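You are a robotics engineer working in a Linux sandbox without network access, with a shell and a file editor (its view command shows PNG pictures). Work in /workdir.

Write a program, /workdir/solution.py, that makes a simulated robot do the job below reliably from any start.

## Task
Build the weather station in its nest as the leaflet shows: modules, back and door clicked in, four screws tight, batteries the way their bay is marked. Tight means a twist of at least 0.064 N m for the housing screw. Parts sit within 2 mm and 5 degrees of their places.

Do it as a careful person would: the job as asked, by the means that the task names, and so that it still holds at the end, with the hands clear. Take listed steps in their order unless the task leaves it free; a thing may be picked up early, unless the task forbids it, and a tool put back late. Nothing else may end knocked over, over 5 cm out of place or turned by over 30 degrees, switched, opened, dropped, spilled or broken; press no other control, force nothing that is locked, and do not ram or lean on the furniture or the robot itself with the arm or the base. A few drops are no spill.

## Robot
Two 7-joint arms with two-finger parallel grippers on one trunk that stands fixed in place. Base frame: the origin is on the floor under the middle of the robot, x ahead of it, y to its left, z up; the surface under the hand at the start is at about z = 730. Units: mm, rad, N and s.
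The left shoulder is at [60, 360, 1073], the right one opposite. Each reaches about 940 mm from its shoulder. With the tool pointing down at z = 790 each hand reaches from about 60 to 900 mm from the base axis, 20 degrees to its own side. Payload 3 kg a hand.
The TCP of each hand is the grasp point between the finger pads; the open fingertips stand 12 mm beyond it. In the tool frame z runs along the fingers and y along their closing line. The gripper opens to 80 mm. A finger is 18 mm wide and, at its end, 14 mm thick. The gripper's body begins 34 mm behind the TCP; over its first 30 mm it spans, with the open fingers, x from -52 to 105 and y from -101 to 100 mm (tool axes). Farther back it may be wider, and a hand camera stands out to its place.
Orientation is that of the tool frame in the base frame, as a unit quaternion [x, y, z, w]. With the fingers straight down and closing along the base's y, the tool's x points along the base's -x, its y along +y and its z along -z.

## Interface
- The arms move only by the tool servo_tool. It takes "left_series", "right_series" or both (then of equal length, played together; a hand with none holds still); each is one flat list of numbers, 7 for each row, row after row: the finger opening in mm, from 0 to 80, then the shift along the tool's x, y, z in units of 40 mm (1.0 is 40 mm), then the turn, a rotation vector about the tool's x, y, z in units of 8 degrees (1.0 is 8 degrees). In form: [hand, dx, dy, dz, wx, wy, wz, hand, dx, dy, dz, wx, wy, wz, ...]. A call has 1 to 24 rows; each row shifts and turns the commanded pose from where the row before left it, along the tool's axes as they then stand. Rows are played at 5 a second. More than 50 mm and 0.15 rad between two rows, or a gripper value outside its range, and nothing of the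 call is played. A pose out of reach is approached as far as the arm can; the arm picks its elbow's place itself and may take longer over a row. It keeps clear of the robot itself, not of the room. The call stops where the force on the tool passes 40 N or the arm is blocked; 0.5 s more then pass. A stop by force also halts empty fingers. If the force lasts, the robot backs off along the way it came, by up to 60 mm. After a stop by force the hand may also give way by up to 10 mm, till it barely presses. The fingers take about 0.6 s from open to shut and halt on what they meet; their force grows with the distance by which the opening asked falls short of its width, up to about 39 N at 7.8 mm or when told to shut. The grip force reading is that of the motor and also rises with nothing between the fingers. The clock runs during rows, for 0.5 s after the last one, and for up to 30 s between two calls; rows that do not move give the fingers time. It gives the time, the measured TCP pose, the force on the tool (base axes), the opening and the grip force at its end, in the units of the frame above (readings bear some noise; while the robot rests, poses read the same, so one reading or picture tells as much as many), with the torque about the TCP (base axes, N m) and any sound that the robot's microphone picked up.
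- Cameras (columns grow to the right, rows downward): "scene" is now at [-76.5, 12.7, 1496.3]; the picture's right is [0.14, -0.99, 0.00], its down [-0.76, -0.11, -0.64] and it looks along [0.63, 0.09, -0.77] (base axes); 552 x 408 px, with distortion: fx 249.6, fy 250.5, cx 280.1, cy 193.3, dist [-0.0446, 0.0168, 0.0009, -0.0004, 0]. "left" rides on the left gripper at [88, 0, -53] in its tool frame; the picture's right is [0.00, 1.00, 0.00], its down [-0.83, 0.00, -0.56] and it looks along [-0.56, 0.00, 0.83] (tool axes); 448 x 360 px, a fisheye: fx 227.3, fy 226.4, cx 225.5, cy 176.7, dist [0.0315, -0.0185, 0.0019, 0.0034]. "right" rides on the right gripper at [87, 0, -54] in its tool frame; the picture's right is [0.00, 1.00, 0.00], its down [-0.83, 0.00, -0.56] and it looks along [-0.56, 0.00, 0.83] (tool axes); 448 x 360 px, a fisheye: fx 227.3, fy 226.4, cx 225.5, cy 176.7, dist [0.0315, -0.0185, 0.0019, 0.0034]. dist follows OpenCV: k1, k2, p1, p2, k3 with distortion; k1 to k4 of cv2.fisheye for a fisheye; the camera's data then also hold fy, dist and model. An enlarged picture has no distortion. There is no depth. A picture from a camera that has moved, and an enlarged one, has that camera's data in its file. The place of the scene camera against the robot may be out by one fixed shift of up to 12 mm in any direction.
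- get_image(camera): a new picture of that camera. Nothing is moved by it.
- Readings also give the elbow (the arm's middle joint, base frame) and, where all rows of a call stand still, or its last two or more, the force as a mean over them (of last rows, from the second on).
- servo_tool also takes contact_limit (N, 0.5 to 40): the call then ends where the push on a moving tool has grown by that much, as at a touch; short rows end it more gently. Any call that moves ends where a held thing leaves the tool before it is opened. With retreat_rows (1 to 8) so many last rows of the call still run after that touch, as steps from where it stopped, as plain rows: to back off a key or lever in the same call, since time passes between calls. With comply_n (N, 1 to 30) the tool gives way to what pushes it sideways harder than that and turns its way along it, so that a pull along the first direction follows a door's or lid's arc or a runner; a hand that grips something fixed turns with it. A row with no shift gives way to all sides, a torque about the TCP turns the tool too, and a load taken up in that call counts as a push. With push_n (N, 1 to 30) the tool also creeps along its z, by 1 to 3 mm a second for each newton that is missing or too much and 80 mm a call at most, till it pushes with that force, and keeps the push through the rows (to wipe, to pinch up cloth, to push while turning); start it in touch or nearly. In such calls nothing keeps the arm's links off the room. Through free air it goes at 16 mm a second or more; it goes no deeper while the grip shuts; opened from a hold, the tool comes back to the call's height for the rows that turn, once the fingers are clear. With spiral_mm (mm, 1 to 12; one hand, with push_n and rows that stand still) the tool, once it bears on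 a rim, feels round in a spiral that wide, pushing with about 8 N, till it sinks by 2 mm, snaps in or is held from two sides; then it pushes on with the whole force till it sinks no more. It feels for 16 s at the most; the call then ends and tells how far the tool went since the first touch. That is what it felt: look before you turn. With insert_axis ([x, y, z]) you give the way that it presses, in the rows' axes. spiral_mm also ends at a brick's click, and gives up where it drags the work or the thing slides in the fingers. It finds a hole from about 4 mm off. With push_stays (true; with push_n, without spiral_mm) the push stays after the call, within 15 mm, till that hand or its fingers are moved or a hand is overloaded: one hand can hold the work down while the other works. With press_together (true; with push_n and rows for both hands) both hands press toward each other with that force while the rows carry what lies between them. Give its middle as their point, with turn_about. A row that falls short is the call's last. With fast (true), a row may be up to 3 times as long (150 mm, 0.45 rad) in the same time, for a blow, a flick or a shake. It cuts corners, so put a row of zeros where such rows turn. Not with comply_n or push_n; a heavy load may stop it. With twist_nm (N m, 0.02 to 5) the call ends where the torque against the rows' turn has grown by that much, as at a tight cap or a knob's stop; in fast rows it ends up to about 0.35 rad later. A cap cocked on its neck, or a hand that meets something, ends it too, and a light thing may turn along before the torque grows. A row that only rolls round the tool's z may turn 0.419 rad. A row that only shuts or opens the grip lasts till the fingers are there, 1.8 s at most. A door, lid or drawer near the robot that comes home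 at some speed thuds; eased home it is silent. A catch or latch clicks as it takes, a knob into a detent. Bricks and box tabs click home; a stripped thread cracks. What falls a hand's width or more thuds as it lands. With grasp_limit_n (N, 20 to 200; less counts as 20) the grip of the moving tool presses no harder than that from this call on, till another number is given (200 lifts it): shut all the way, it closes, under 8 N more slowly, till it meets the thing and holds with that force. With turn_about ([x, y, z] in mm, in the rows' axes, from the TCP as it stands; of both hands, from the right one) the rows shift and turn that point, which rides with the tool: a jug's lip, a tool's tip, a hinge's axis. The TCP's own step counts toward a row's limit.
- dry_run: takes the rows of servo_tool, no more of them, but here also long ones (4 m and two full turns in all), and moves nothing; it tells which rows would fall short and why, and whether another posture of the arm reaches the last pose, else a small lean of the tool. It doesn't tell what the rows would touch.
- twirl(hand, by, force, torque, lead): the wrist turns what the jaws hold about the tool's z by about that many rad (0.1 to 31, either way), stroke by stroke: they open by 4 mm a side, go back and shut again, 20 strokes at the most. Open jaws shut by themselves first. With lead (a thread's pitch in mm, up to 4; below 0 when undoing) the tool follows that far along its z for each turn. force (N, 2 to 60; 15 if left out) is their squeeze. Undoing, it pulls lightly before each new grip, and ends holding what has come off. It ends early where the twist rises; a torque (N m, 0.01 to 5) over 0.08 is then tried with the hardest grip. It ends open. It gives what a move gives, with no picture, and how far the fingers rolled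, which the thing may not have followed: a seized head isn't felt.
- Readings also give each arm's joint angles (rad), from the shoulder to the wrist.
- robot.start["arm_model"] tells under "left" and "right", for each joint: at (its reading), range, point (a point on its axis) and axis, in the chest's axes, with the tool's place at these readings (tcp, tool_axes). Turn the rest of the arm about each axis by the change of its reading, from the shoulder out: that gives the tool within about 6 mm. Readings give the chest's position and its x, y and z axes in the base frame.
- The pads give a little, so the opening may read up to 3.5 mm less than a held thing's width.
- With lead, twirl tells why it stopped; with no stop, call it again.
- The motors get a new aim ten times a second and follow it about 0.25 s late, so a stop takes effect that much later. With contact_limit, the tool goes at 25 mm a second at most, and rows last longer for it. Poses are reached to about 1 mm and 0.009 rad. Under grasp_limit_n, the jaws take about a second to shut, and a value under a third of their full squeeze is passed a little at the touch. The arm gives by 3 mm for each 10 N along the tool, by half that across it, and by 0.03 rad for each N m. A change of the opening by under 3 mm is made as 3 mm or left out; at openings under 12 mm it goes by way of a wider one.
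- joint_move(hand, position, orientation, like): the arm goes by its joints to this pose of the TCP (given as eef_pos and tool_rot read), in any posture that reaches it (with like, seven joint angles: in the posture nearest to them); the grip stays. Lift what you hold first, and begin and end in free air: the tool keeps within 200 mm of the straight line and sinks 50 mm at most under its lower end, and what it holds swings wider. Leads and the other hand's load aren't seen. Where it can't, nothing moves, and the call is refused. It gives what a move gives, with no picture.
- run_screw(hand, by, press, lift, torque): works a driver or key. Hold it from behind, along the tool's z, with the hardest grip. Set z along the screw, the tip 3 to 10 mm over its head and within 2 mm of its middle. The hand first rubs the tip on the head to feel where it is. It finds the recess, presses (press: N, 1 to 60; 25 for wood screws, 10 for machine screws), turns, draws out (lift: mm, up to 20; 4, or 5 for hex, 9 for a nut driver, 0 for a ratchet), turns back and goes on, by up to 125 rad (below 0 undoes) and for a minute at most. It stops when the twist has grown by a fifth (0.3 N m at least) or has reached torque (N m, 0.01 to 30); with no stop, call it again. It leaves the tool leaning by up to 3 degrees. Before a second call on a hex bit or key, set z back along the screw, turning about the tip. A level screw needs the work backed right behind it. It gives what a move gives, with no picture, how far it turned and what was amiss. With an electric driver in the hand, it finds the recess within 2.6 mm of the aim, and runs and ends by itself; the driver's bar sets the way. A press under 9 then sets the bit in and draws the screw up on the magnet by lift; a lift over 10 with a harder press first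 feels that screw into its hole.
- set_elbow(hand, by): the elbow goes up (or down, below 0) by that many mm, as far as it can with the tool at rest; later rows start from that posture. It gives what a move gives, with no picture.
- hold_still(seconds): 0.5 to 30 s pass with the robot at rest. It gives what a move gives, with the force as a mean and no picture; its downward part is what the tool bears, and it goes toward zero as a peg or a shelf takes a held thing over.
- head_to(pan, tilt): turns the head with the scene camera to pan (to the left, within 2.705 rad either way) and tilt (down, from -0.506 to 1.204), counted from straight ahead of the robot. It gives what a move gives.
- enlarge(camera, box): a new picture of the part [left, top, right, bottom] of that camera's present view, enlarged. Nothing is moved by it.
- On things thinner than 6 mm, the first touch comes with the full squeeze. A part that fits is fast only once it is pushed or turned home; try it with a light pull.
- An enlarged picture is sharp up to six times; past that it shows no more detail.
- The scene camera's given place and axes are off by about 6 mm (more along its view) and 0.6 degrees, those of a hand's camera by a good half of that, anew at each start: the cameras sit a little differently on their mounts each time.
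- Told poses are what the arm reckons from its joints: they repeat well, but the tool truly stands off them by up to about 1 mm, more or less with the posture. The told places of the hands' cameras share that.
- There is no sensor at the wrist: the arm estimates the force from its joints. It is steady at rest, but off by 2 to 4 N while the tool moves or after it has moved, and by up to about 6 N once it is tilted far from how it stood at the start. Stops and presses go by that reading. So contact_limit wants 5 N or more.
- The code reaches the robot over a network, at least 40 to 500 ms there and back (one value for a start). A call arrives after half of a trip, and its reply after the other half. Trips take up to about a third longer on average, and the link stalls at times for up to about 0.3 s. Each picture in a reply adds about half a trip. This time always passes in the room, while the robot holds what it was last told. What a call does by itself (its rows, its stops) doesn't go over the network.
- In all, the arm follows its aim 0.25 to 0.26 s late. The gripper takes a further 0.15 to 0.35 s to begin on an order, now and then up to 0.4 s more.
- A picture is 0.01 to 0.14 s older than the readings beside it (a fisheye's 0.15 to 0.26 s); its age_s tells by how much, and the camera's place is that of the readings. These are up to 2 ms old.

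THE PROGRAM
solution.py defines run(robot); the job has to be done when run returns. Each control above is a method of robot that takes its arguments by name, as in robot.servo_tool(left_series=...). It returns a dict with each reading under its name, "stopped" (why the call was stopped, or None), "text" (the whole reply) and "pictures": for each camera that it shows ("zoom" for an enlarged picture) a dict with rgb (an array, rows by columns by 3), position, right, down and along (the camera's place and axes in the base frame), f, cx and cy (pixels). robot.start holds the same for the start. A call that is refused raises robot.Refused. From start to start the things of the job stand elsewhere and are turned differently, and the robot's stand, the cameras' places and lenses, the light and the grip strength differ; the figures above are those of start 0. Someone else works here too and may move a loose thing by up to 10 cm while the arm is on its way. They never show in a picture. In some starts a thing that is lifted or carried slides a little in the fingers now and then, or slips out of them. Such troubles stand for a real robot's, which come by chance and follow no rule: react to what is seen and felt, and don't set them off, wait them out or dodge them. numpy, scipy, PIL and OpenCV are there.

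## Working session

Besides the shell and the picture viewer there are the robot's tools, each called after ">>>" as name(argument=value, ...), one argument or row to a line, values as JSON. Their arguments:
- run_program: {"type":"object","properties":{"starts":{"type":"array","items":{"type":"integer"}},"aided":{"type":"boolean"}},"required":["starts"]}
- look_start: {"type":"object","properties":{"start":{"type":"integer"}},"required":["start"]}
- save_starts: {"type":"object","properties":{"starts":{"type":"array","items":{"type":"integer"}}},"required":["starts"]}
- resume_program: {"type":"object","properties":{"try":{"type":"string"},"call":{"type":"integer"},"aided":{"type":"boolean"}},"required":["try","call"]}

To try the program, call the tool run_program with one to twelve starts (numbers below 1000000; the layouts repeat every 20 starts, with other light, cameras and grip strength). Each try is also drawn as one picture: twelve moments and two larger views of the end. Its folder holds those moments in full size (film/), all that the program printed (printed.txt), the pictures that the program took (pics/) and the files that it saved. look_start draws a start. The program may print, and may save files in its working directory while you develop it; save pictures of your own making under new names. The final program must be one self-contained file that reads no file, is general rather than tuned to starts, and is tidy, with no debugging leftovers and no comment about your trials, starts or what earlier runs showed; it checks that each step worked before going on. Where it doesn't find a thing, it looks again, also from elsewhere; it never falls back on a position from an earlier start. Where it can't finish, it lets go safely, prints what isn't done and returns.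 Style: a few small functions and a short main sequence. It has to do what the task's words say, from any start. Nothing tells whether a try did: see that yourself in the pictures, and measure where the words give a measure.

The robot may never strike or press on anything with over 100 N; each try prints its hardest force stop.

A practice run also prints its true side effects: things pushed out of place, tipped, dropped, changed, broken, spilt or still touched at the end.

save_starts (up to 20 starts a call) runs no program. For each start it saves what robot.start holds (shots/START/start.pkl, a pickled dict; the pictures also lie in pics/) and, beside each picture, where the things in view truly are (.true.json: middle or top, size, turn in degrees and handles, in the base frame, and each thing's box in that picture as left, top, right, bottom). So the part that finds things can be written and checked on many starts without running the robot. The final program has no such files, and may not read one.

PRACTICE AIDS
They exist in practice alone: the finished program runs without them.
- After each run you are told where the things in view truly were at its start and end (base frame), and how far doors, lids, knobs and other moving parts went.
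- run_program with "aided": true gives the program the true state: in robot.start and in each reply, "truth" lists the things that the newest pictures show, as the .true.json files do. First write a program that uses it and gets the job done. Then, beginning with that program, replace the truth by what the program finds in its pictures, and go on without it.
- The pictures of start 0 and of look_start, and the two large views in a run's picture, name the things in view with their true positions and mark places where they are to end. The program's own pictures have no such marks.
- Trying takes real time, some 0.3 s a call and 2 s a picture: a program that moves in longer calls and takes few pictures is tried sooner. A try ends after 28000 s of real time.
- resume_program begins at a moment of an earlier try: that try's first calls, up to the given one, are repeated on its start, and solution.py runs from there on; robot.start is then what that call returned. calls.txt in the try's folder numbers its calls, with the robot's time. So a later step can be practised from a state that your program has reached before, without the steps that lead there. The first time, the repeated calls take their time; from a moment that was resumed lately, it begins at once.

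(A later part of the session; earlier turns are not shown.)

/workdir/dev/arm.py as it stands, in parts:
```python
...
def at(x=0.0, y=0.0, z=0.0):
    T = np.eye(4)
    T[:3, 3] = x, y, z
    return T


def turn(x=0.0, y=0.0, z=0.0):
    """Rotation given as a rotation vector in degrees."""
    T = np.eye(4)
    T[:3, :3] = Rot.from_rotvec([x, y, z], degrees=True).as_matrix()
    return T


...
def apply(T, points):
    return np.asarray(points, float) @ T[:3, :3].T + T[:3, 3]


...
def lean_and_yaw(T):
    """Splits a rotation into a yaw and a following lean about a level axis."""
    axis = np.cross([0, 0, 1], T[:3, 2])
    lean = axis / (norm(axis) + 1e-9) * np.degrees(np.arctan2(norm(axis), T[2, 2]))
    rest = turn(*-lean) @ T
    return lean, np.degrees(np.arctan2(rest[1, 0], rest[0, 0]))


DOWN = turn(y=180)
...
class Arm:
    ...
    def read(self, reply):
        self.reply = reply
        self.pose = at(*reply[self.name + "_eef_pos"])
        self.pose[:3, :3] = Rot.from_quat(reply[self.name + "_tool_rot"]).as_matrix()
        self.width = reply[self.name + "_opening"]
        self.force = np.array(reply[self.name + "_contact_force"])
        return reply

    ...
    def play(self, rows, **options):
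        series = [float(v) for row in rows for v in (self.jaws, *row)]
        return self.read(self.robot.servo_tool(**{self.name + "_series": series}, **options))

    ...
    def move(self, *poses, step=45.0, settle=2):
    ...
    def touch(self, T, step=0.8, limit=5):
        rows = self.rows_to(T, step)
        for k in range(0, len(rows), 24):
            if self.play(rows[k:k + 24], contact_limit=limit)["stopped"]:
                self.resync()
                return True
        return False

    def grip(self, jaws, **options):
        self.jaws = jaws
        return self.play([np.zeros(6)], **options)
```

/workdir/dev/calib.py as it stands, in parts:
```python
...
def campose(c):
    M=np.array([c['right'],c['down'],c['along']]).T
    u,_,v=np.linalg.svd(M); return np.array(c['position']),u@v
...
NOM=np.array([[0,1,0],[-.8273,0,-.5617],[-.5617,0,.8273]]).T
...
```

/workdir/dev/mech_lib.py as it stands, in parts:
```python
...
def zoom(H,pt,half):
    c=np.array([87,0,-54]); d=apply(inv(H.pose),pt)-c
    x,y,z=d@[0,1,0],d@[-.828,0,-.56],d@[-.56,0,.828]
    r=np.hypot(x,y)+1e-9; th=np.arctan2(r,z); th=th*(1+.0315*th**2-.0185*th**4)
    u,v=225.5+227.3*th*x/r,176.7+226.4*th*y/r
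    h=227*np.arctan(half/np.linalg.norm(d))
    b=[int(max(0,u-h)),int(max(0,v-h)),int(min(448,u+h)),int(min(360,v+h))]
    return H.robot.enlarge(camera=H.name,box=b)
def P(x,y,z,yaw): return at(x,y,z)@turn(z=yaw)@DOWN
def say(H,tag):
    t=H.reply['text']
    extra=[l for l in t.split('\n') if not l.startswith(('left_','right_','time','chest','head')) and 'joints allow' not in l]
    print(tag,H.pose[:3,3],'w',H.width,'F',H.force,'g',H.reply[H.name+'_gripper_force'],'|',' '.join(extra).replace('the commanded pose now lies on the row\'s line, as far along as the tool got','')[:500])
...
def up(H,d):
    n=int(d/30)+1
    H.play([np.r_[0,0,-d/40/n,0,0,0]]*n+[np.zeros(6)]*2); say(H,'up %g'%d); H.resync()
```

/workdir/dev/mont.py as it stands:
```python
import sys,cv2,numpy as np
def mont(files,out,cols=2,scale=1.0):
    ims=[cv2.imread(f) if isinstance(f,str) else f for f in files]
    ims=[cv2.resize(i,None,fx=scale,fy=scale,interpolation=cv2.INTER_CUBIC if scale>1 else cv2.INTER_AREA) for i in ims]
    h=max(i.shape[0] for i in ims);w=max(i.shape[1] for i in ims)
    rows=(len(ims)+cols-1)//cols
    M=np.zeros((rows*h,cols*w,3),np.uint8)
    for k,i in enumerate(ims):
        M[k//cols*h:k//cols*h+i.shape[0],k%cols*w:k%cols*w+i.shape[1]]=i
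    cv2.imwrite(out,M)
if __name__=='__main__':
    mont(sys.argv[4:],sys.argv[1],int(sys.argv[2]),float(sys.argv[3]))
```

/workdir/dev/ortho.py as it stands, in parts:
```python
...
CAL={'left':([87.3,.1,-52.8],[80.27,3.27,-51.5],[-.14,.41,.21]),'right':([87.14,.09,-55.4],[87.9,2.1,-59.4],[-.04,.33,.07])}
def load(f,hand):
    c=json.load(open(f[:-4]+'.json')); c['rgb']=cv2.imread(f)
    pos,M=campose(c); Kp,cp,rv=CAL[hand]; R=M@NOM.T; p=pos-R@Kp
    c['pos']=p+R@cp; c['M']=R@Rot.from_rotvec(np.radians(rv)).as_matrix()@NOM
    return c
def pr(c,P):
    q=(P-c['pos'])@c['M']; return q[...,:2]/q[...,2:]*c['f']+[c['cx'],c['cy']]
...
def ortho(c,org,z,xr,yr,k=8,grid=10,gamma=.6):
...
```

>>> resume_program(
  try="025_start0",
  call=159,
  aided=true,
)

```text
start 0: the program ran to its end; ended at 378 s after 4 calls; force stops 0; side effects: wx driver is still touched; picture: runs/027_start0/film.png
truly, at the start (base frame, mm): display glass middle [466.0, 350.0, 747.0], turned -90.0 degrees; backlight panel middle [550.0, 350.0, 747.0], turned -90.0 degrees; speaker middle [563.0, -278.0, 745.0], turned -109.0 degrees; main board middle [668.0, -195.0, 752.0], turned -90.0 degrees; key block middle [606.0, -220.0, 749.0], turned 24.0 degrees; radio module middle [673.0, -63.0, 745.0], turned -158.0 degrees; pressure module middle [626.0, -79.0, 744.0], turned 35.0 degrees; station back housing middle [668.0, 355.0, 750.0], turned -90.0 degrees; housing screw middle [461.0, -21.0, 741.0], turned 53.0 degrees; housing screw middle [472.0, 28.0, 741.0], turned 149.0 degrees; housing screw middle [484.0, -34.0, 741.0], turned 178.0 degrees; battery door middle [483.0, -160.0, 749.0], turned -90.0 degrees; black and copper battery middle [477.0, -90.0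, 745.0], turned 123.0 degrees; black and copper battery middle [619.0, -320.0, 745.0], turned 78.0 degrees; screw rack middle [468.0, 150.0, 743.0], turned 0.0 degrees; glass rest middle [508.0, 350.0, 742.0], turned -90.0 degrees
truly, at the end (base frame, mm): station back housing middle [568.0, 74.0, 768.0], turned -90.0 degrees; housing screw middle [550.0, 180.0, 780.0], turned -93.0 degrees; battery door middle [483.0, -160.0, 749.0], turned -90.0 degrees; black and copper battery middle [477.0, -90.0, 745.0], turned 124.0 degrees; black and copper battery middle [619.0, -320.0, 745.0], turned 78.0 degrees; cross screwdriver middle [552.0, 186.0, 884.0], turned -33.0 degrees; battery cradle middle [473.0, -265.0, 742.0], turned -90.0 degrees; screw rack middle [468.0, 150.0, 743.0], turned 0.0 degrees; station front housing middle [568.0, 74.0, 761.0], turned -90.0 degrees; assembly nest middle [568.0, 74.0, 746.0], turned -90.0 degrees; cover rest middle [483.0, -160.0, 742.0], turned -90.0 degrees; light blue kit board middle [548.0, 75.0, 734.0], turned -90.0 degrees; glass rest middle [508.0, 350.0, 742.0], turned -90.0 degrees; blue plug middle [624.0, -400.0, 736.0], turned 0.0 degrees; circuit board rest middle [668.0, -195.0, 742.0], turned -90.0 degrees; red plug middle [663.0, -428.0, 736.0], turned 0.0 degrees
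[(' screw', [549.0, 181.0, 780.0], -90.0, 0), ('driver', [548.0, 175.0, 897.0], 1.0, 90)]
run 63 s [551.1 185.8 963.1] w 31.2 F [ 0.7  0.3 -2. ] g 38.9 | turned: 0.0 stopped: the bit has found no recess
(array([-2.6, -1.3,  0. ]), np.float64(-58.053532583535066)) [(' screw', [550.0, 180.0, 780.0], -93.0, 0), ('driver', [552.0, 186.0, 884.0], -33.0, 90)]
```

```bash
cd /workdir && python3 dev/mont.py dev/m.png 2 1.6 $(ls runs/027_start0/pics/*zoom.png | tail -n 2)
```

```text
(no output)
```

View /workdir/dev/m.png

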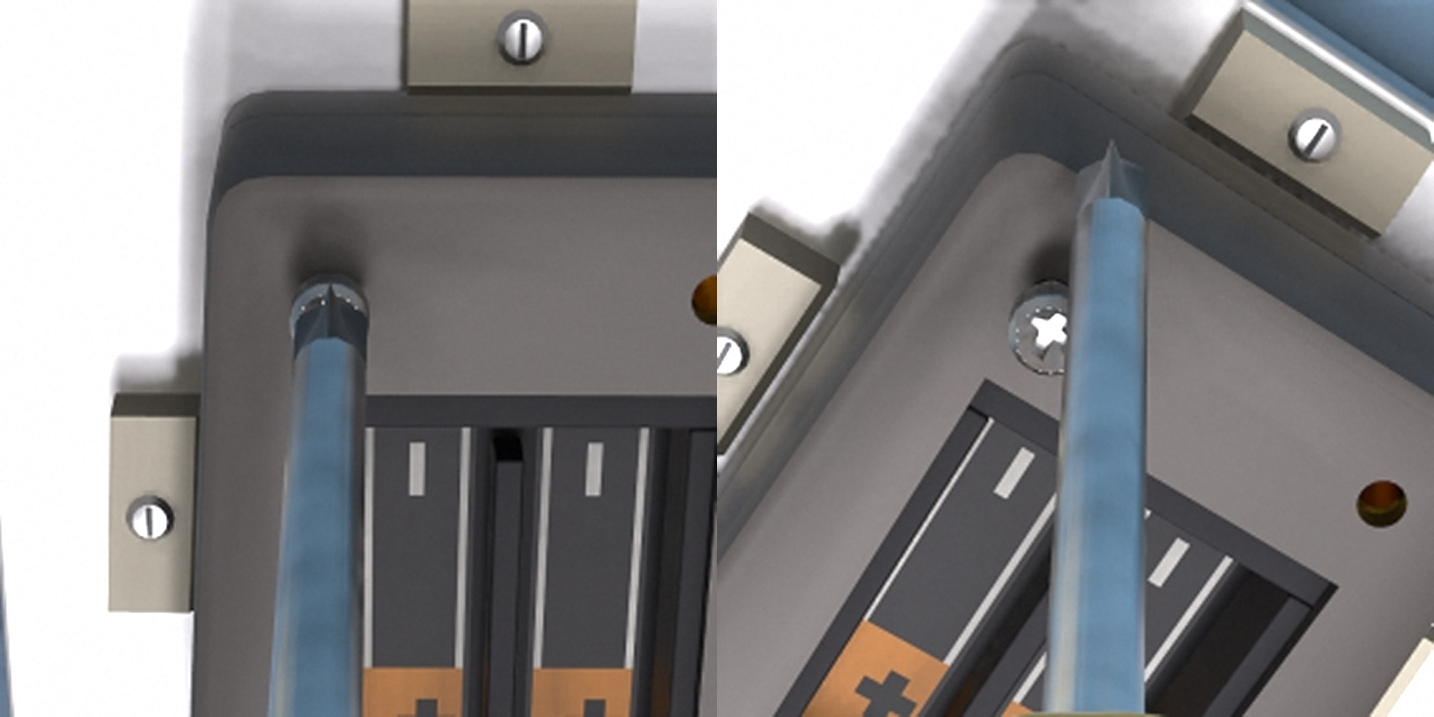

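```bash
cd /workdir && python3 - <<'E'
import sys,glob,numpy as np,cv2,pickle
sys.path.insert(0,'dev')
from ortho import *
from mont import mont
np.set_printoptions(precision=1,suppress=True)
def cal(c,hand):
    c=dict(c); c['rgb']=c['rgb'][...,::-1].copy()
    pos,M=campose(c); Kp,cp,rv=CAL[hand]; R=M@NOM.T; p=pos-R@Kp
    c['pos']=p+R@cp; c['M']=R@Rot.from_rotvec(np.radians(rv)).as_matrix()@NOM
    return c
N,LOG,tr=pickle.load(open('runs/008_start0/log.pkl','rb'))
cs=[load(sorted(glob.glob('runs/025_start0/pics/*zoom.png'))[-6],'right')]+[cal(l['pic'],l['hand']) for l in LOG if l['tag'] in('survey','nest')]
ims=[]
for c in cs:
    uv=pr(c,np.array([[418,-110,750],[418,90,753.]]))
    if (uv>0).all() and (uv<448).all():
        print(c['pos']); ims.append(ortho(c,[418,-10],750,(-25,25),(-115,120),k=6))
mont(ims,'dev/m.png',1,1)
E
```

```text
[415.4 -72.3 939.4]
[ 479.8   28.1 1034.7]
```

View /workdir/dev/m.png

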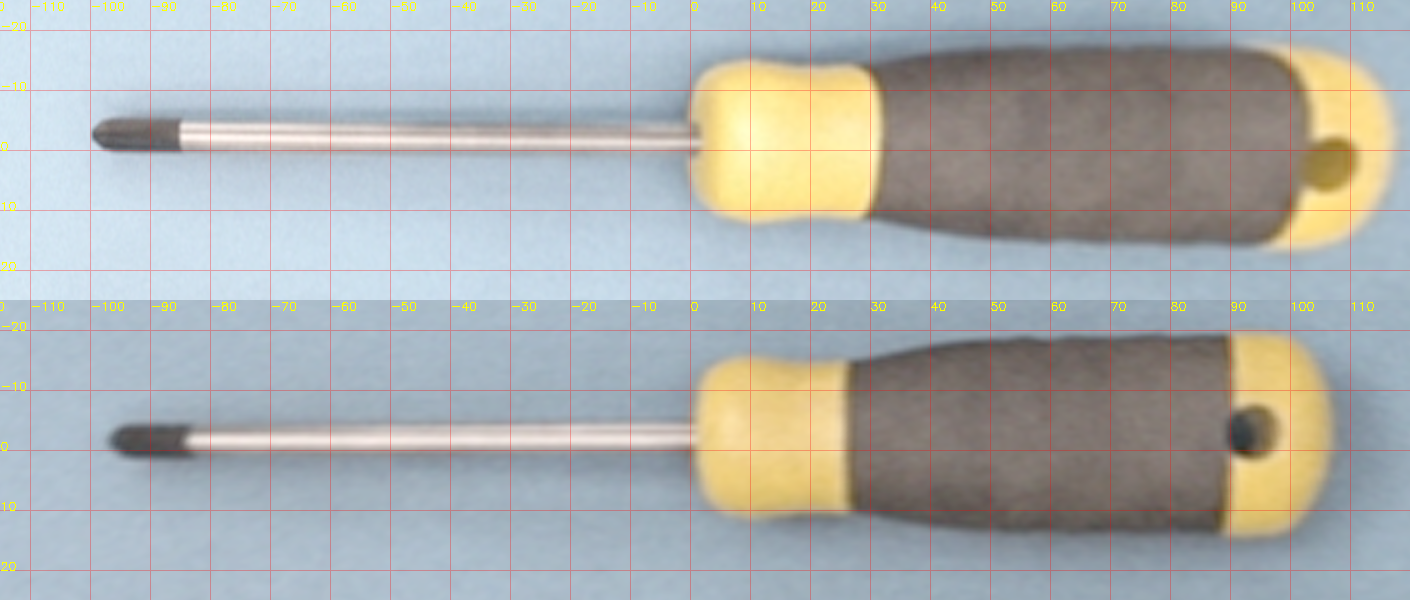

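```bash
cd /workdir && cat > dev/t.py <<'E'
def trs(r):
    return [(t['name'][-6:],t['centre'],t['yaw'],t['tilt']) for t in r['truth'] if (t['name']=='housing screw' and t['centre'][2]>760) or 'driver' in t['name']]
def run(robot):
    L,R=Arm(robot,'left'),Arm(robot,'right')
    X,Y=567,75
    try:
        L.grip(16); up(L,60); L.jaws=50; L.move(P(480,300,1050,-90))
        R.jaws=55; R.move(P(417,15,880,90)); R.move(P(417,15,790,90)); R.move(P(417,15,752,90),step=8); R.grip(0); say(R,'grip')
        R.move(P(418,15,930,90)); A=at(450,0,930)@turn(x=86.6)@turn(z=90)@DOWN; R.move(A)
        L.move(P(450,0,1050,-90)); L.move(P(450,0,1015,-90)); L.move(P(450,0,978,-90),step=8); print(trs(zoom(L,[450,0,930],100)))
        L.grip(0); say(L,'grip'); R.grip(55); R.move(A@at(z=-60)); R.move(P(450,-300,950,90))
        print(trs(zoom(L,apply(L.pose,[0,0,174]),20)))
        x,y=X-18,Y+106
        L.move(P(x,y,990,-90)); L.move(P(x,y,968,-90)); print(trs(zoom(L,[x,y,790],20)))
    except Trouble as e: print(e); print(L.reply['text'][-500:]); print(R.reply['text'][-500:])
E
cat dev/arm.py dev/mech_lib.py dev/t.py > solution.py
```

```text
(no output)
```

>>> resume_program(
  try="018_start0",
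  call=135,
  aided=true,
)

```text
start 0: the program ran to its end; ended at 311 s after 21 calls; force stops 0; side effects: wx driver is still touched; picture: runs/028_start0/film.png
truly, at the start (base frame, mm): display glass middle [466.0, 350.0, 747.0], turned -90.0 degrees; backlight panel middle [550.0, 350.0, 747.0], turned -90.0 degrees; speaker middle [563.0, -278.0, 745.0], turned -109.0 degrees; main board middle [668.0, -195.0, 752.0], turned -90.0 degrees; key block middle [606.0, -220.0, 749.0], turned 24.0 degrees; radio module middle [673.0, -63.0, 745.0], turned -158.0 degrees; pressure module middle [626.0, -79.0, 744.0], turned 35.0 degrees; station back housing middle [668.0, 355.0, 750.0], turned -90.0 degrees; housing screw middle [461.0, -21.0, 741.0], turned 53.0 degrees; housing screw middle [472.0, 28.0, 741.0], turned 149.0 degrees; housing screw middle [484.0, -34.0, 741.0], turned 178.0 degrees; battery door middle [483.0, -160.0, 749.0], turned -90.0 degrees; black and copper battery middle [477.0, -90.0, 745.0], turned 123.0 degrees; black and copper battery middle [619.0, -320.0, 745.0], turned 78.0 degrees; screw rack middle [468.0, 150.0, 743.0], turned 0.0 degrees; glass rest middle [508.0, 350.0, 742.0], turned -90.0 degrees
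truly, at the end (base frame, mm): key block middle [568.0, 73.0, 770.0], turned 90.0 degrees; station back housing middle [567.0, 75.0, 768.0], turned -90.0 degrees; housing screw middle [549.0, 181.0, 780.0], turned -90.0 degrees; battery door middle [483.0, -160.0, 749.0], turned -90.0 degrees; black and copper battery middle [477.0, -90.0, 745.0], turned 124.0 degrees; black and copper battery middle [619.0, -320.0, 745.0], turned 78.0 degrees; cross screwdriver middle [550.0, 180.0, 896.0], turned -84.0 degrees; battery cradle middle [473.0, -265.0, 742.0], turned -90.0 degrees; screw rack middle [468.0, 150.0, 743.0], turned 0.0 degrees; station front housing middle [567.0, 75.0, 761.0], turned -90.0 degrees; assembly nest middle [567.0, 74.0, 746.0], turned -90.0 degrees; cover rest middle [483.0, -160.0, 742.0], turned -90.0 degrees; light blue kit board middle [548.0, 75.0, 734.0], turned -90.0 degrees; glass rest middle [508.0, 350.0, 742.0], turned -90.0 degrees; blue plug middle [624.0, -400.0, 736.0], turned 0.0 degrees; circuit board rest middle [668.0, -195.0, 742.0], turned -90.0 degrees
up 60 [549.  180.9 857.3] w 16.1 F [-0.5  1.3 -1. ] g 0.1 | 
grip [417.   15.1 752.4] w 27.9 F [-0.3  2.3  0.1] g 38.5 | 
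[(' screw', [549.0, 181.0, 780.0], -90.0, 0), ('driver', [451.0, -2.0, 906.0], -86.0, 87)]
grip [451.2  -0.6 976.7] w 33.2 F [-2.1 -1.5  0.3] g 39.0 | 
[(' screw', [549.0, 181.0, 780.0], -90.0, 0), ('driver', [451.0, -2.0, 906.0], -85.0, 86)]
[(' screw', [549.0, 181.0, 780.0], -90.0, 0), ('driver', [550.0, 180.0, 896.0], -84.0, 86)]
```

```bash
cd /workdir && tail -1 runs/028_start0/calls.txt; python3 dev/mont.py dev/m.png 3 1 $(ls runs/028_start0/pics/*zoom.png | tail -n 3)
```

```text
156 310.8 s enlarge
```

View /workdir/dev/m.png

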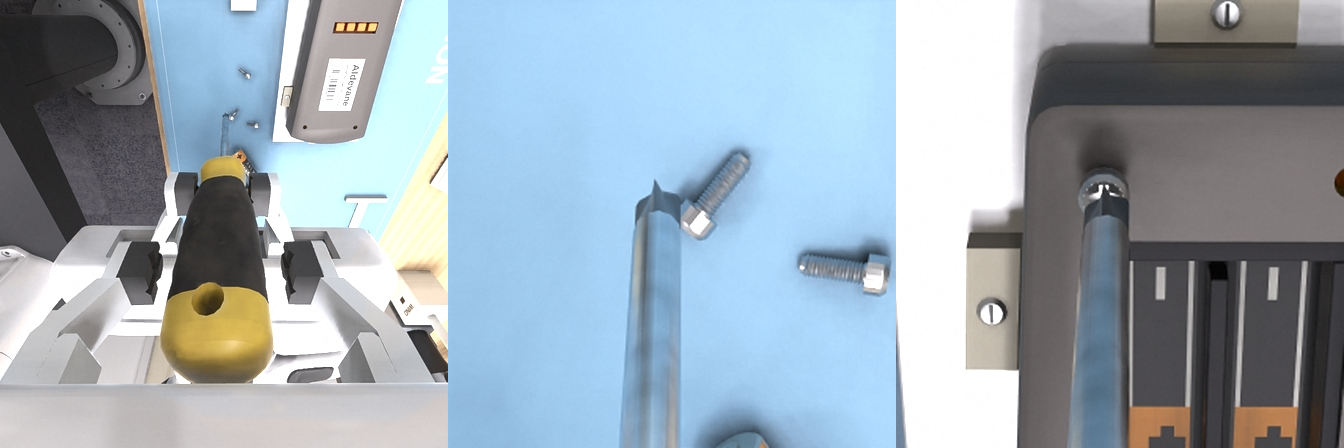

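```bash
cd /workdir && cat > dev/t.py <<'E'
def trs(r):
    return [(t['name'][-6:],t['centre'],t['yaw'],t['tilt']) for t in r['truth'] if (t['name']=='housing screw' and t['centre'][2]>760) or 'driver' in t['name']]
def run(robot):
    L,R=Arm(robot,'left'),Arm(robot,'right')
    X,Y=567,75
    x,y=X-18,Y+106
    L.jaws=0
    for k in range(6):
        t=L.reply['time']; L.read(robot.run_screw(hand='left',by=60,press=10,lift=4,torque=.09)); say(L,'run %.0f s'%(L.reply['time']-t)); print(lean_and_yaw(L.pose@DOWN),trs(zoom(L,[x,y,790],20)))
        if L.reply['stopped']: break
E
cat dev/arm.py dev/mech_lib.py dev/t.py > solution.py
```

```text
(no output)
```

>>> resume_program(
  try="028_start0",
  call=156,
  aided=true,
)

```text
start 0: the program ran to its end; ended at 374 s after 2 calls; force stops 0; side effects: wx driver is still touched; picture: runs/029_start0/film.png
truly, at the start (base frame, mm): display glass middle [466.0, 350.0, 747.0], turned -90.0 degrees; backlight panel middle [550.0, 350.0, 747.0], turned -90.0 degrees; speaker middle [563.0, -278.0, 745.0], turned -109.0 degrees; main board middle [668.0, -195.0, 752.0], turned -90.0 degrees; key block middle [606.0, -220.0, 749.0], turned 24.0 degrees; radio module middle [673.0, -63.0, 745.0], turned -158.0 degrees; pressure module middle [626.0, -79.0, 744.0], turned 35.0 degrees; station back housing middle [668.0, 355.0, 750.0], turned -90.0 degrees; housing screw middle [461.0, -21.0, 741.0], turned 53.0 degrees; housing screw middle [472.0, 28.0, 741.0], turned 149.0 degrees; housing screw middle [484.0, -34.0, 741.0], turned 178.0 degrees; battery door middle [483.0, -160.0, 749.0], turned -90.0 degrees; black and copper battery middle [477.0, -90.0, 745.0], turned 123.0 degrees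; black and copper battery middle [619.0, -320.0, 745.0], turned 78.0 degrees; screw rack middle [468.0, 150.0, 743.0], turned 0.0 degrees; glass rest middle [508.0, 350.0, 742.0], turned -90.0 degrees
truly, at the end (base frame, mm): key block middle [568.0, 72.0, 770.0], turned 90.0 degrees; station back housing middle [567.0, 74.0, 768.0], turned -90.0 degrees; housing screw middle [550.0, 180.0, 780.0], turned -90.0 degrees; battery door middle [483.0, -160.0, 749.0], turned -90.0 degrees; black and copper battery middle [477.0, -90.0, 745.0], turned 124.0 degrees; black and copper battery middle [619.0, -320.0, 745.0], turned 78.0 degrees; cross screwdriver middle [554.0, 185.0, 882.0], turned -48.0 degrees; battery cradle middle [473.0, -265.0, 742.0], turned -90.0 degrees; screw rack middle [468.0, 150.0, 743.0], turned 0.0 degrees; station front housing middle [567.0, 74.0, 761.0], turned -90.0 degrees; assembly nest middle [567.0, 74.0, 746.0], turned -90.0 degrees; light blue kit board middle [548.0, 75.0, 734.0], turned -90.0 degrees; cover rest middle [483.0, -160.0, 742.0], turned -90.0 degrees; glass rest middle [508.0, 350.0, 742.0], turned -90.0 degrees; blue plug middle [624.0, -400.0, 736.0], turned 0.0 degrees; circuit board rest middle [668.0, -195.0, 742.0], turned -90.0 degrees
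run 63 s [552.  185.6 953.5] w 33.2 F [-0.3  1.9 -1.3] g 39.2 | turned: 0.0 stopped: the bit has found no recess
(array([-0.7, -0. ,  0. ]), np.float64(-57.89772328804712)) [(' screw', [550.0, 180.0, 780.0], -90.0, 0), ('driver', [554.0, 185.0, 882.0], -48.0, 86)]
```

```bash
cd /workdir && cat > dev/t.py <<'E'
def trs(r):
    return [(t['name'][-6:],t['centre'],t['yaw'],t['tilt']) for t in r['truth'] if (t['name']=='housing screw' and t['centre'][2]>760) or 'driver' in t['name']]
def run(robot):
    L,R=Arm(robot,'left'),Arm(robot,'right')
    X,Y=567,75
    x,y=X-18,Y+106
    L.jaws=0
    L.touch(at(z=-14)@L.pose,step=.6); say(L,'touch'); print(trs(zoom(L,[x,y,786],12)))
    for k in range(8):
        L.play([np.r_[0,0,0,0,0,.6]]*5,push_n=6,twist_nm=.1); say(L,'turn %.0f'%lean_and_yaw(L.pose@DOWN)[1]); print(trs(zoom(L,[x,y,786],12)))
E
cat dev/arm.py dev/mech_lib.py dev/t.py > solution.py
```

```text
(no output)
```

>>> resume_program(
  try="028_start0",
  call=156,
  aided=true,
)

```text
start 0: the program ran to its end; ended at 332 s after 18 calls; force stops 0; side effects: wx driver is still touched; picture: runs/030_start0/film.png
truly, at the start (base frame, mm): display glass middle [466.0, 350.0, 747.0], turned -90.0 degrees; backlight panel middle [550.0, 350.0, 747.0], turned -90.0 degrees; speaker middle [563.0, -278.0, 745.0], turned -109.0 degrees; main board middle [668.0, -195.0, 752.0], turned -90.0 degrees; key block middle [606.0, -220.0, 749.0], turned 24.0 degrees; radio module middle [673.0, -63.0, 745.0], turned -158.0 degrees; pressure module middle [626.0, -79.0, 744.0], turned 35.0 degrees; station back housing middle [668.0, 355.0, 750.0], turned -90.0 degrees; housing screw middle [461.0, -21.0, 741.0], turned 53.0 degrees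; housing screw middle [472.0, 28.0, 741.0], turned 149.0 degrees; housing screw middle [484.0, -34.0, 741.0], turned 178.0 degrees; battery door middle [483.0, -160.0, 749.0], turned -90.0 degrees; black and copper battery middle [477.0, -90.0, 745.0], turned 123.0 degrees; black and copper battery middle [619.0, -320.0, 745.0], turned 78.0 degrees; screw rack middle [468.0, 150.0, 743.0], turned 0.0 degrees; glass rest middle [508.0, 350.0, 742.0], turned -90.0 degrees
truly, at the end (base frame, mm): station back housing middle [567.0, 74.0, 768.0], turned -90.0 degrees; housing screw middle [549.0, 181.0, 780.0], turned -144.0 degrees; battery door middle [483.0, -160.0, 749.0], turned -90.0 degrees; black and copper battery middle [477.0, -90.0, 745.0], turned 124.0 degrees; black and copper battery middle [619.0, -320.0, 745.0], turned 78.0 degrees; cross screwdriver middle [547.0, 180.0, 889.0], turned -177.0 degrees; battery cradle middle [473.0, -265.0, 742.0], turned -90.0 degrees; screw rack middle [468.0, 150.0, 743.0], turned 0.0 degrees; station front housing middle [567.0, 74.0, 761.0], turned -90.0 degrees; assembly nest middle [567.0, 74.0, 746.0], turned -90.0 degrees; light blue kit board middle [548.0, 75.0, 734.0], turned -90.0 degrees; cover rest middle [483.0, -160.0, 742.0], turned -90.0 degrees; glass rest middle [508.0, 350.0, 742.0], turned -90.0 degrees; blue plug middle [624.0, -400.0, 736.0], turned 0.0 degrees; circuit board rest middle [668.0, -195.0, 742.0], turned -90.0 degrees; red plug middle [663.0, -428.0, 736.0], turned 0.0 degrees
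touch [549.4 180.7 961.9] w 33.2 F [ 0.9 -0.2  2.3] g 39.3 | stopped in row 13 (left hand): the force on the tool changed by as much as was asked; 
[(' screw', [549.0, 181.0, 780.0], -90.0, 0), ('driver', [550.0, 179.0, 891.0], -84.0, 86)]
turn -92 [549.4 180.5 961.9] w 33.2 F [-1.  -0.9  2.8] g 38.9 | stopped in row 2 (left hand): the torque grew by the amount asked; the commanded pose is now the measured one
[(' screw', [549.0, 181.0, 780.0], -94.0, 0), ('driver', [550.0, 179.0, 891.0], -87.0, 87)]
turn -104 [549.6 180.5 961.9] w 33.2 F [-0.1 -0.5  2. ] g 39.2 | stopped in row 3 (left hand): the torque grew by the amount asked; the commanded pose is now the measured one
[(' screw', [549.0, 181.0, 780.0], -104.0, 0), ('driver', [549.0, 179.0, 891.0], -99.0, 87)]
turn -128 [550.2 180.4 961.7] w 33.2 F [-1.1  1.3  6.1] g 39.5 | 
[(' screw', [549.0, 181.0, 780.0], -127.0, 0), ('driver', [549.0, 179.0, 891.0], -127.0, 86)]
turn -139 [550.1 179.9 961.2] w 33.2 F [-2.4  2.4 -0.2] g 39.1 | stopped in row 3 (left hand): the torque grew by the amount asked; the commanded pose is now the measured one
[(' screw', [549.0, 181.0, 780.0], -139.0, 0), ('driver', [549.0, 179.0, 890.0], -139.0, 86)]
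turn -163 [550.9 180.3 961.5] w 33.2 F [-1.   1.1  6.1] g 38.3 | 
[(' screw', [549.0, 181.0, 780.0], -144.0, 0), ('driver', [549.0, 180.0, 890.0], -163.0, 86)]
turn -175 [550.5 180.  961. ] w 33.2 F [-0.4  0.7  0.8] g 38.9 | stopped in row 3 (left hand): the torque grew by the amount asked; the commanded pose is now the measured one
[(' screw', [549.0, 180.0, 780.0], -144.0, 0), ('driver', [548.0, 180.0, 890.0], -174.0, 86)]
turn -176 [550.5 180.  961.3] w 33.2 F [ 0.3  1.  -1.1] g 38.9 | stopped in row 2 (left hand): the torque grew by the amount asked; the commanded pose is now the measured one
[(' screw', [549.0, 181.0, 780.0], -144.0, 0), ('driver', [548.0, 180.0, 890.0], -176.0, 86)]
turn -179 [549.9 179.7 959.8] w 33.2 F [-0.7  0.7 -0.4] g 39.0 | stopped in row 3 (left hand): the torque grew by the amount asked; the commanded pose is now the measured one
[(' screw', [549.0, 181.0, 780.0], -144.0, 0), ('driver', [547.0, 180.0, 889.0], -177.0, 86)]
```

```bash
cd /workdir && python3 dev/mont.py dev/m.png 5 .7 $(ls runs/030_start0/pics/*zoom.png | tail -n 9) $(ls runs/029_start0/pics/*zoom.png | tail -n 1)
```

```text
(no output)
```

View /workdir/dev/m.png

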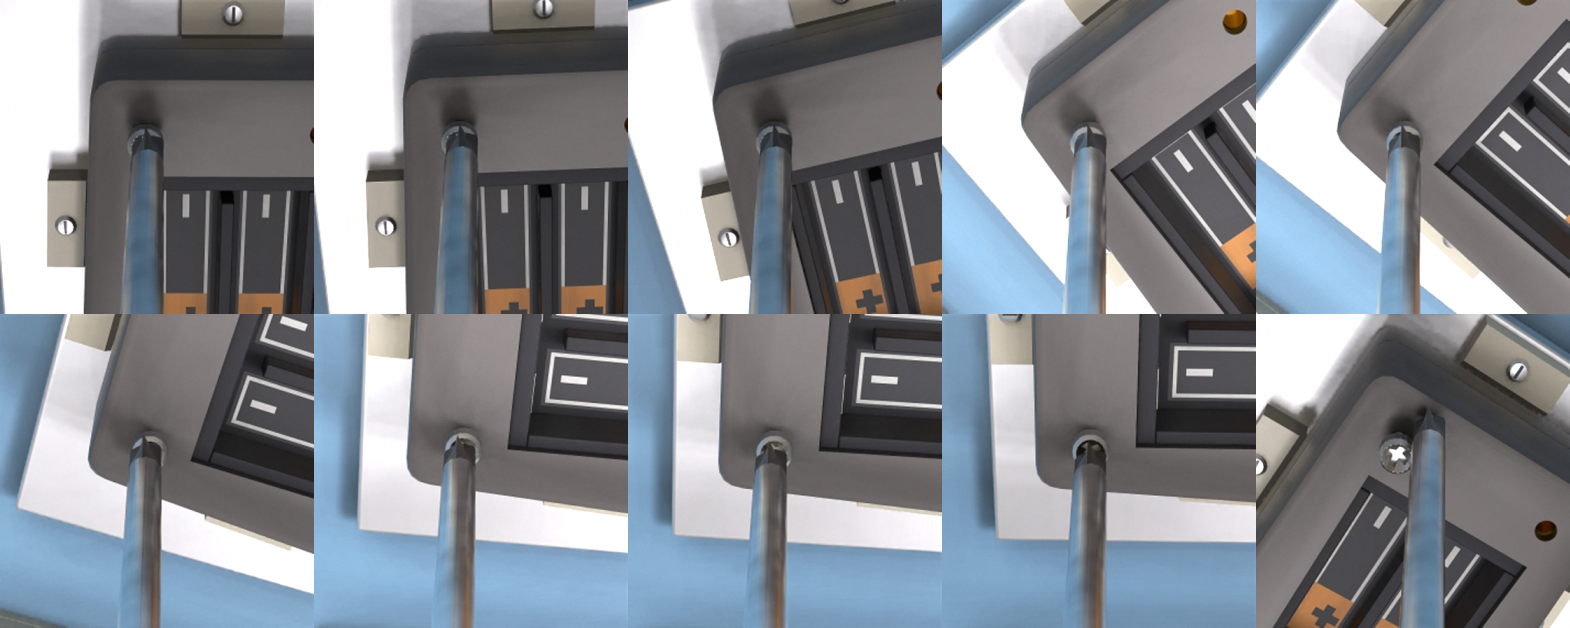

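```bash
cd /workdir && cat > dev/t.py <<'E'
def trs(r):
    return [(t['name'][-6:],t['centre'],t['yaw'],t['tilt']) for t in r['truth'] if (t['name']=='housing screw' and t['centre'][2]>760) or 'driver' in t['name']]
def run(robot):
    L,R=Arm(robot,'left'),Arm(robot,'right')
    try:
        L.grip(16); up(L,60); L.jaws=50; L.move(P(480,300,1050,-90))
        R.jaws=55; R.move(P(417,15,880,90)); R.move(P(417,15,790,90)); R.move(P(417,15,752,90),step=8); R.grip(0); say(R,'grip')
        R.move(P(418,15,930,90)); A=at(450,0,930)@turn(x=86.6)@turn(z=90)@DOWN; R.move(A)
        L.move(P(450,0,1050,-90)); L.move(P(450,0,1015,-90)); L.move(P(450,0,978,-90),step=8)
        L.grip(0); say(L,'grip'); R.grip(55); R.move(A@at(z=-60)); R.move(P(450,-300,950,90))
        print(trs(zoom(L,apply(L.pose,[0,0,174]),12)))
        x,y=547,180
        L.move(P(x,y+20,990,-90)); L.move(P(x+10,y,964,-90)); zoom(L,[x,y,785],12); L.move(P(x,y,964,-90)); print(trs(zoom(L,[x,y,785],12)))
    except Trouble as e: print(e); print(L.reply['text'][-500:]); print(R.reply['text'][-500:])
E
cat dev/arm.py dev/mech_lib.py dev/t.py > solution.py
```

```text
(no output)
```

>>> resume_program(
  try="020_start0",
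  call=148,
  aided=true,
)

```text
start 0: the program ran to its end; ended at 594 s after 22 calls; force stops 0; side effects: wx driver is still touched; picture: runs/031_start0/film.png
truly, at the start (base frame, mm): display glass middle [466.0, 350.0, 747.0], turned -90.0 degrees; backlight panel middle [550.0, 350.0, 747.0], turned -90.0 degrees; speaker middle [563.0, -278.0, 745.0], turned -109.0 degrees; main board middle [668.0, -195.0, 752.0], turned -90.0 degrees; key block middle [606.0, -220.0, 749.0], turned 24.0 degrees; radio module middle [673.0, -63.0, 745.0], turned -158.0 degrees; pressure module middle [626.0, -79.0, 744.0], turned 35.0 degrees; station back housing middle [668.0, 355.0, 750.0], turned -90.0 degrees; housing screw middle [461.0, -21.0, 741.0], turned 53.0 degrees; housing screw middle [472.0, 28.0, 741.0], turned 149.0 degrees; housing screw middle [484.0, -34.0, 741.0], turned 178.0 degrees; battery door middle [483.0, -160.0, 749.0], turned -90.0 degrees; black and copper battery middle [477.0, -90.0, 745.0], turned 123.0 degrees; black and copper battery middle [619.0, -320.0, 745.0], turned 78.0 degrees; screw rack middle [468.0, 150.0, 743.0], turned 0.0 degrees; glass rest middle [508.0, 350.0, 742.0], turned -90.0 degrees
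truly, at the end (base frame, mm): key block middle [567.0, 73.0, 770.0], turned 91.0 degrees; station back housing middle [566.0, 74.0, 768.0], turned -90.0 degrees; housing screw middle [547.0, 180.0, 776.0], turned -79.0 degrees; housing screw middle [461.0, -20.0, 741.0], turned 108.0 degrees; housing screw middle [471.0, 28.0, 741.0], turned -156.0 degrees; battery door middle [483.0, -160.0, 749.0], turned -90.0 degrees; black and copper battery middle [477.0, -90.0, 745.0], turned 124.0 degrees; black and copper battery middle [619.0, -320.0, 745.0], turned 78.0 degrees; cross screwdriver middle [547.0, 178.0, 892.0], turned -83.0 degrees; battery cradle middle [473.0, -265.0, 742.0], turned -90.0 degrees; screw rack middle [468.0, 150.0, 743.0], turned 0.0 degrees; station front housing middle [566.0, 74.0, 761.0], turned -90.0 degrees; assembly nest middle [566.0, 74.0, 746.0], turned -89.0 degrees; light blue kit board middle [548.0, 75.0, 734.0], turned -90.0 degrees; cover rest middle [483.0, -160.0, 742.0], turned -90.0 degrees; glass rest middle [508.0, 350.0, 742.0], turned -90.0 degrees
up 60 [546.  178.6 854.7] w 16.3 F [-0.1  1.4  0.2] g 0.0 | 
grip [417.1  15.1 752.5] w 27.9 F [-0.8 -0.1 -0.9] g 38.5 | 
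grip [450.4  -0.3 978.1] w 33.2 F [0.4 0.7 0.2] g 39.2 | 
[(' screw', [547.0, 180.0, 776.0], -79.0, 0), ('driver', [450.0, -2.0, 906.0], -85.0, 87)]
[(' screw', [547.0, 180.0, 776.0], -79.0, 0), ('driver', [547.0, 178.0, 892.0], -83.0, 87)]
```

```bash
cd /workdir && tail -1 runs/031_start0/calls.txt; python3 dev/mont.py dev/m.png 3 1.3 $(ls runs/031_start0/pics/*zoom.png | tail -n 3)
```

```text
170 593.4 s enlarge
```

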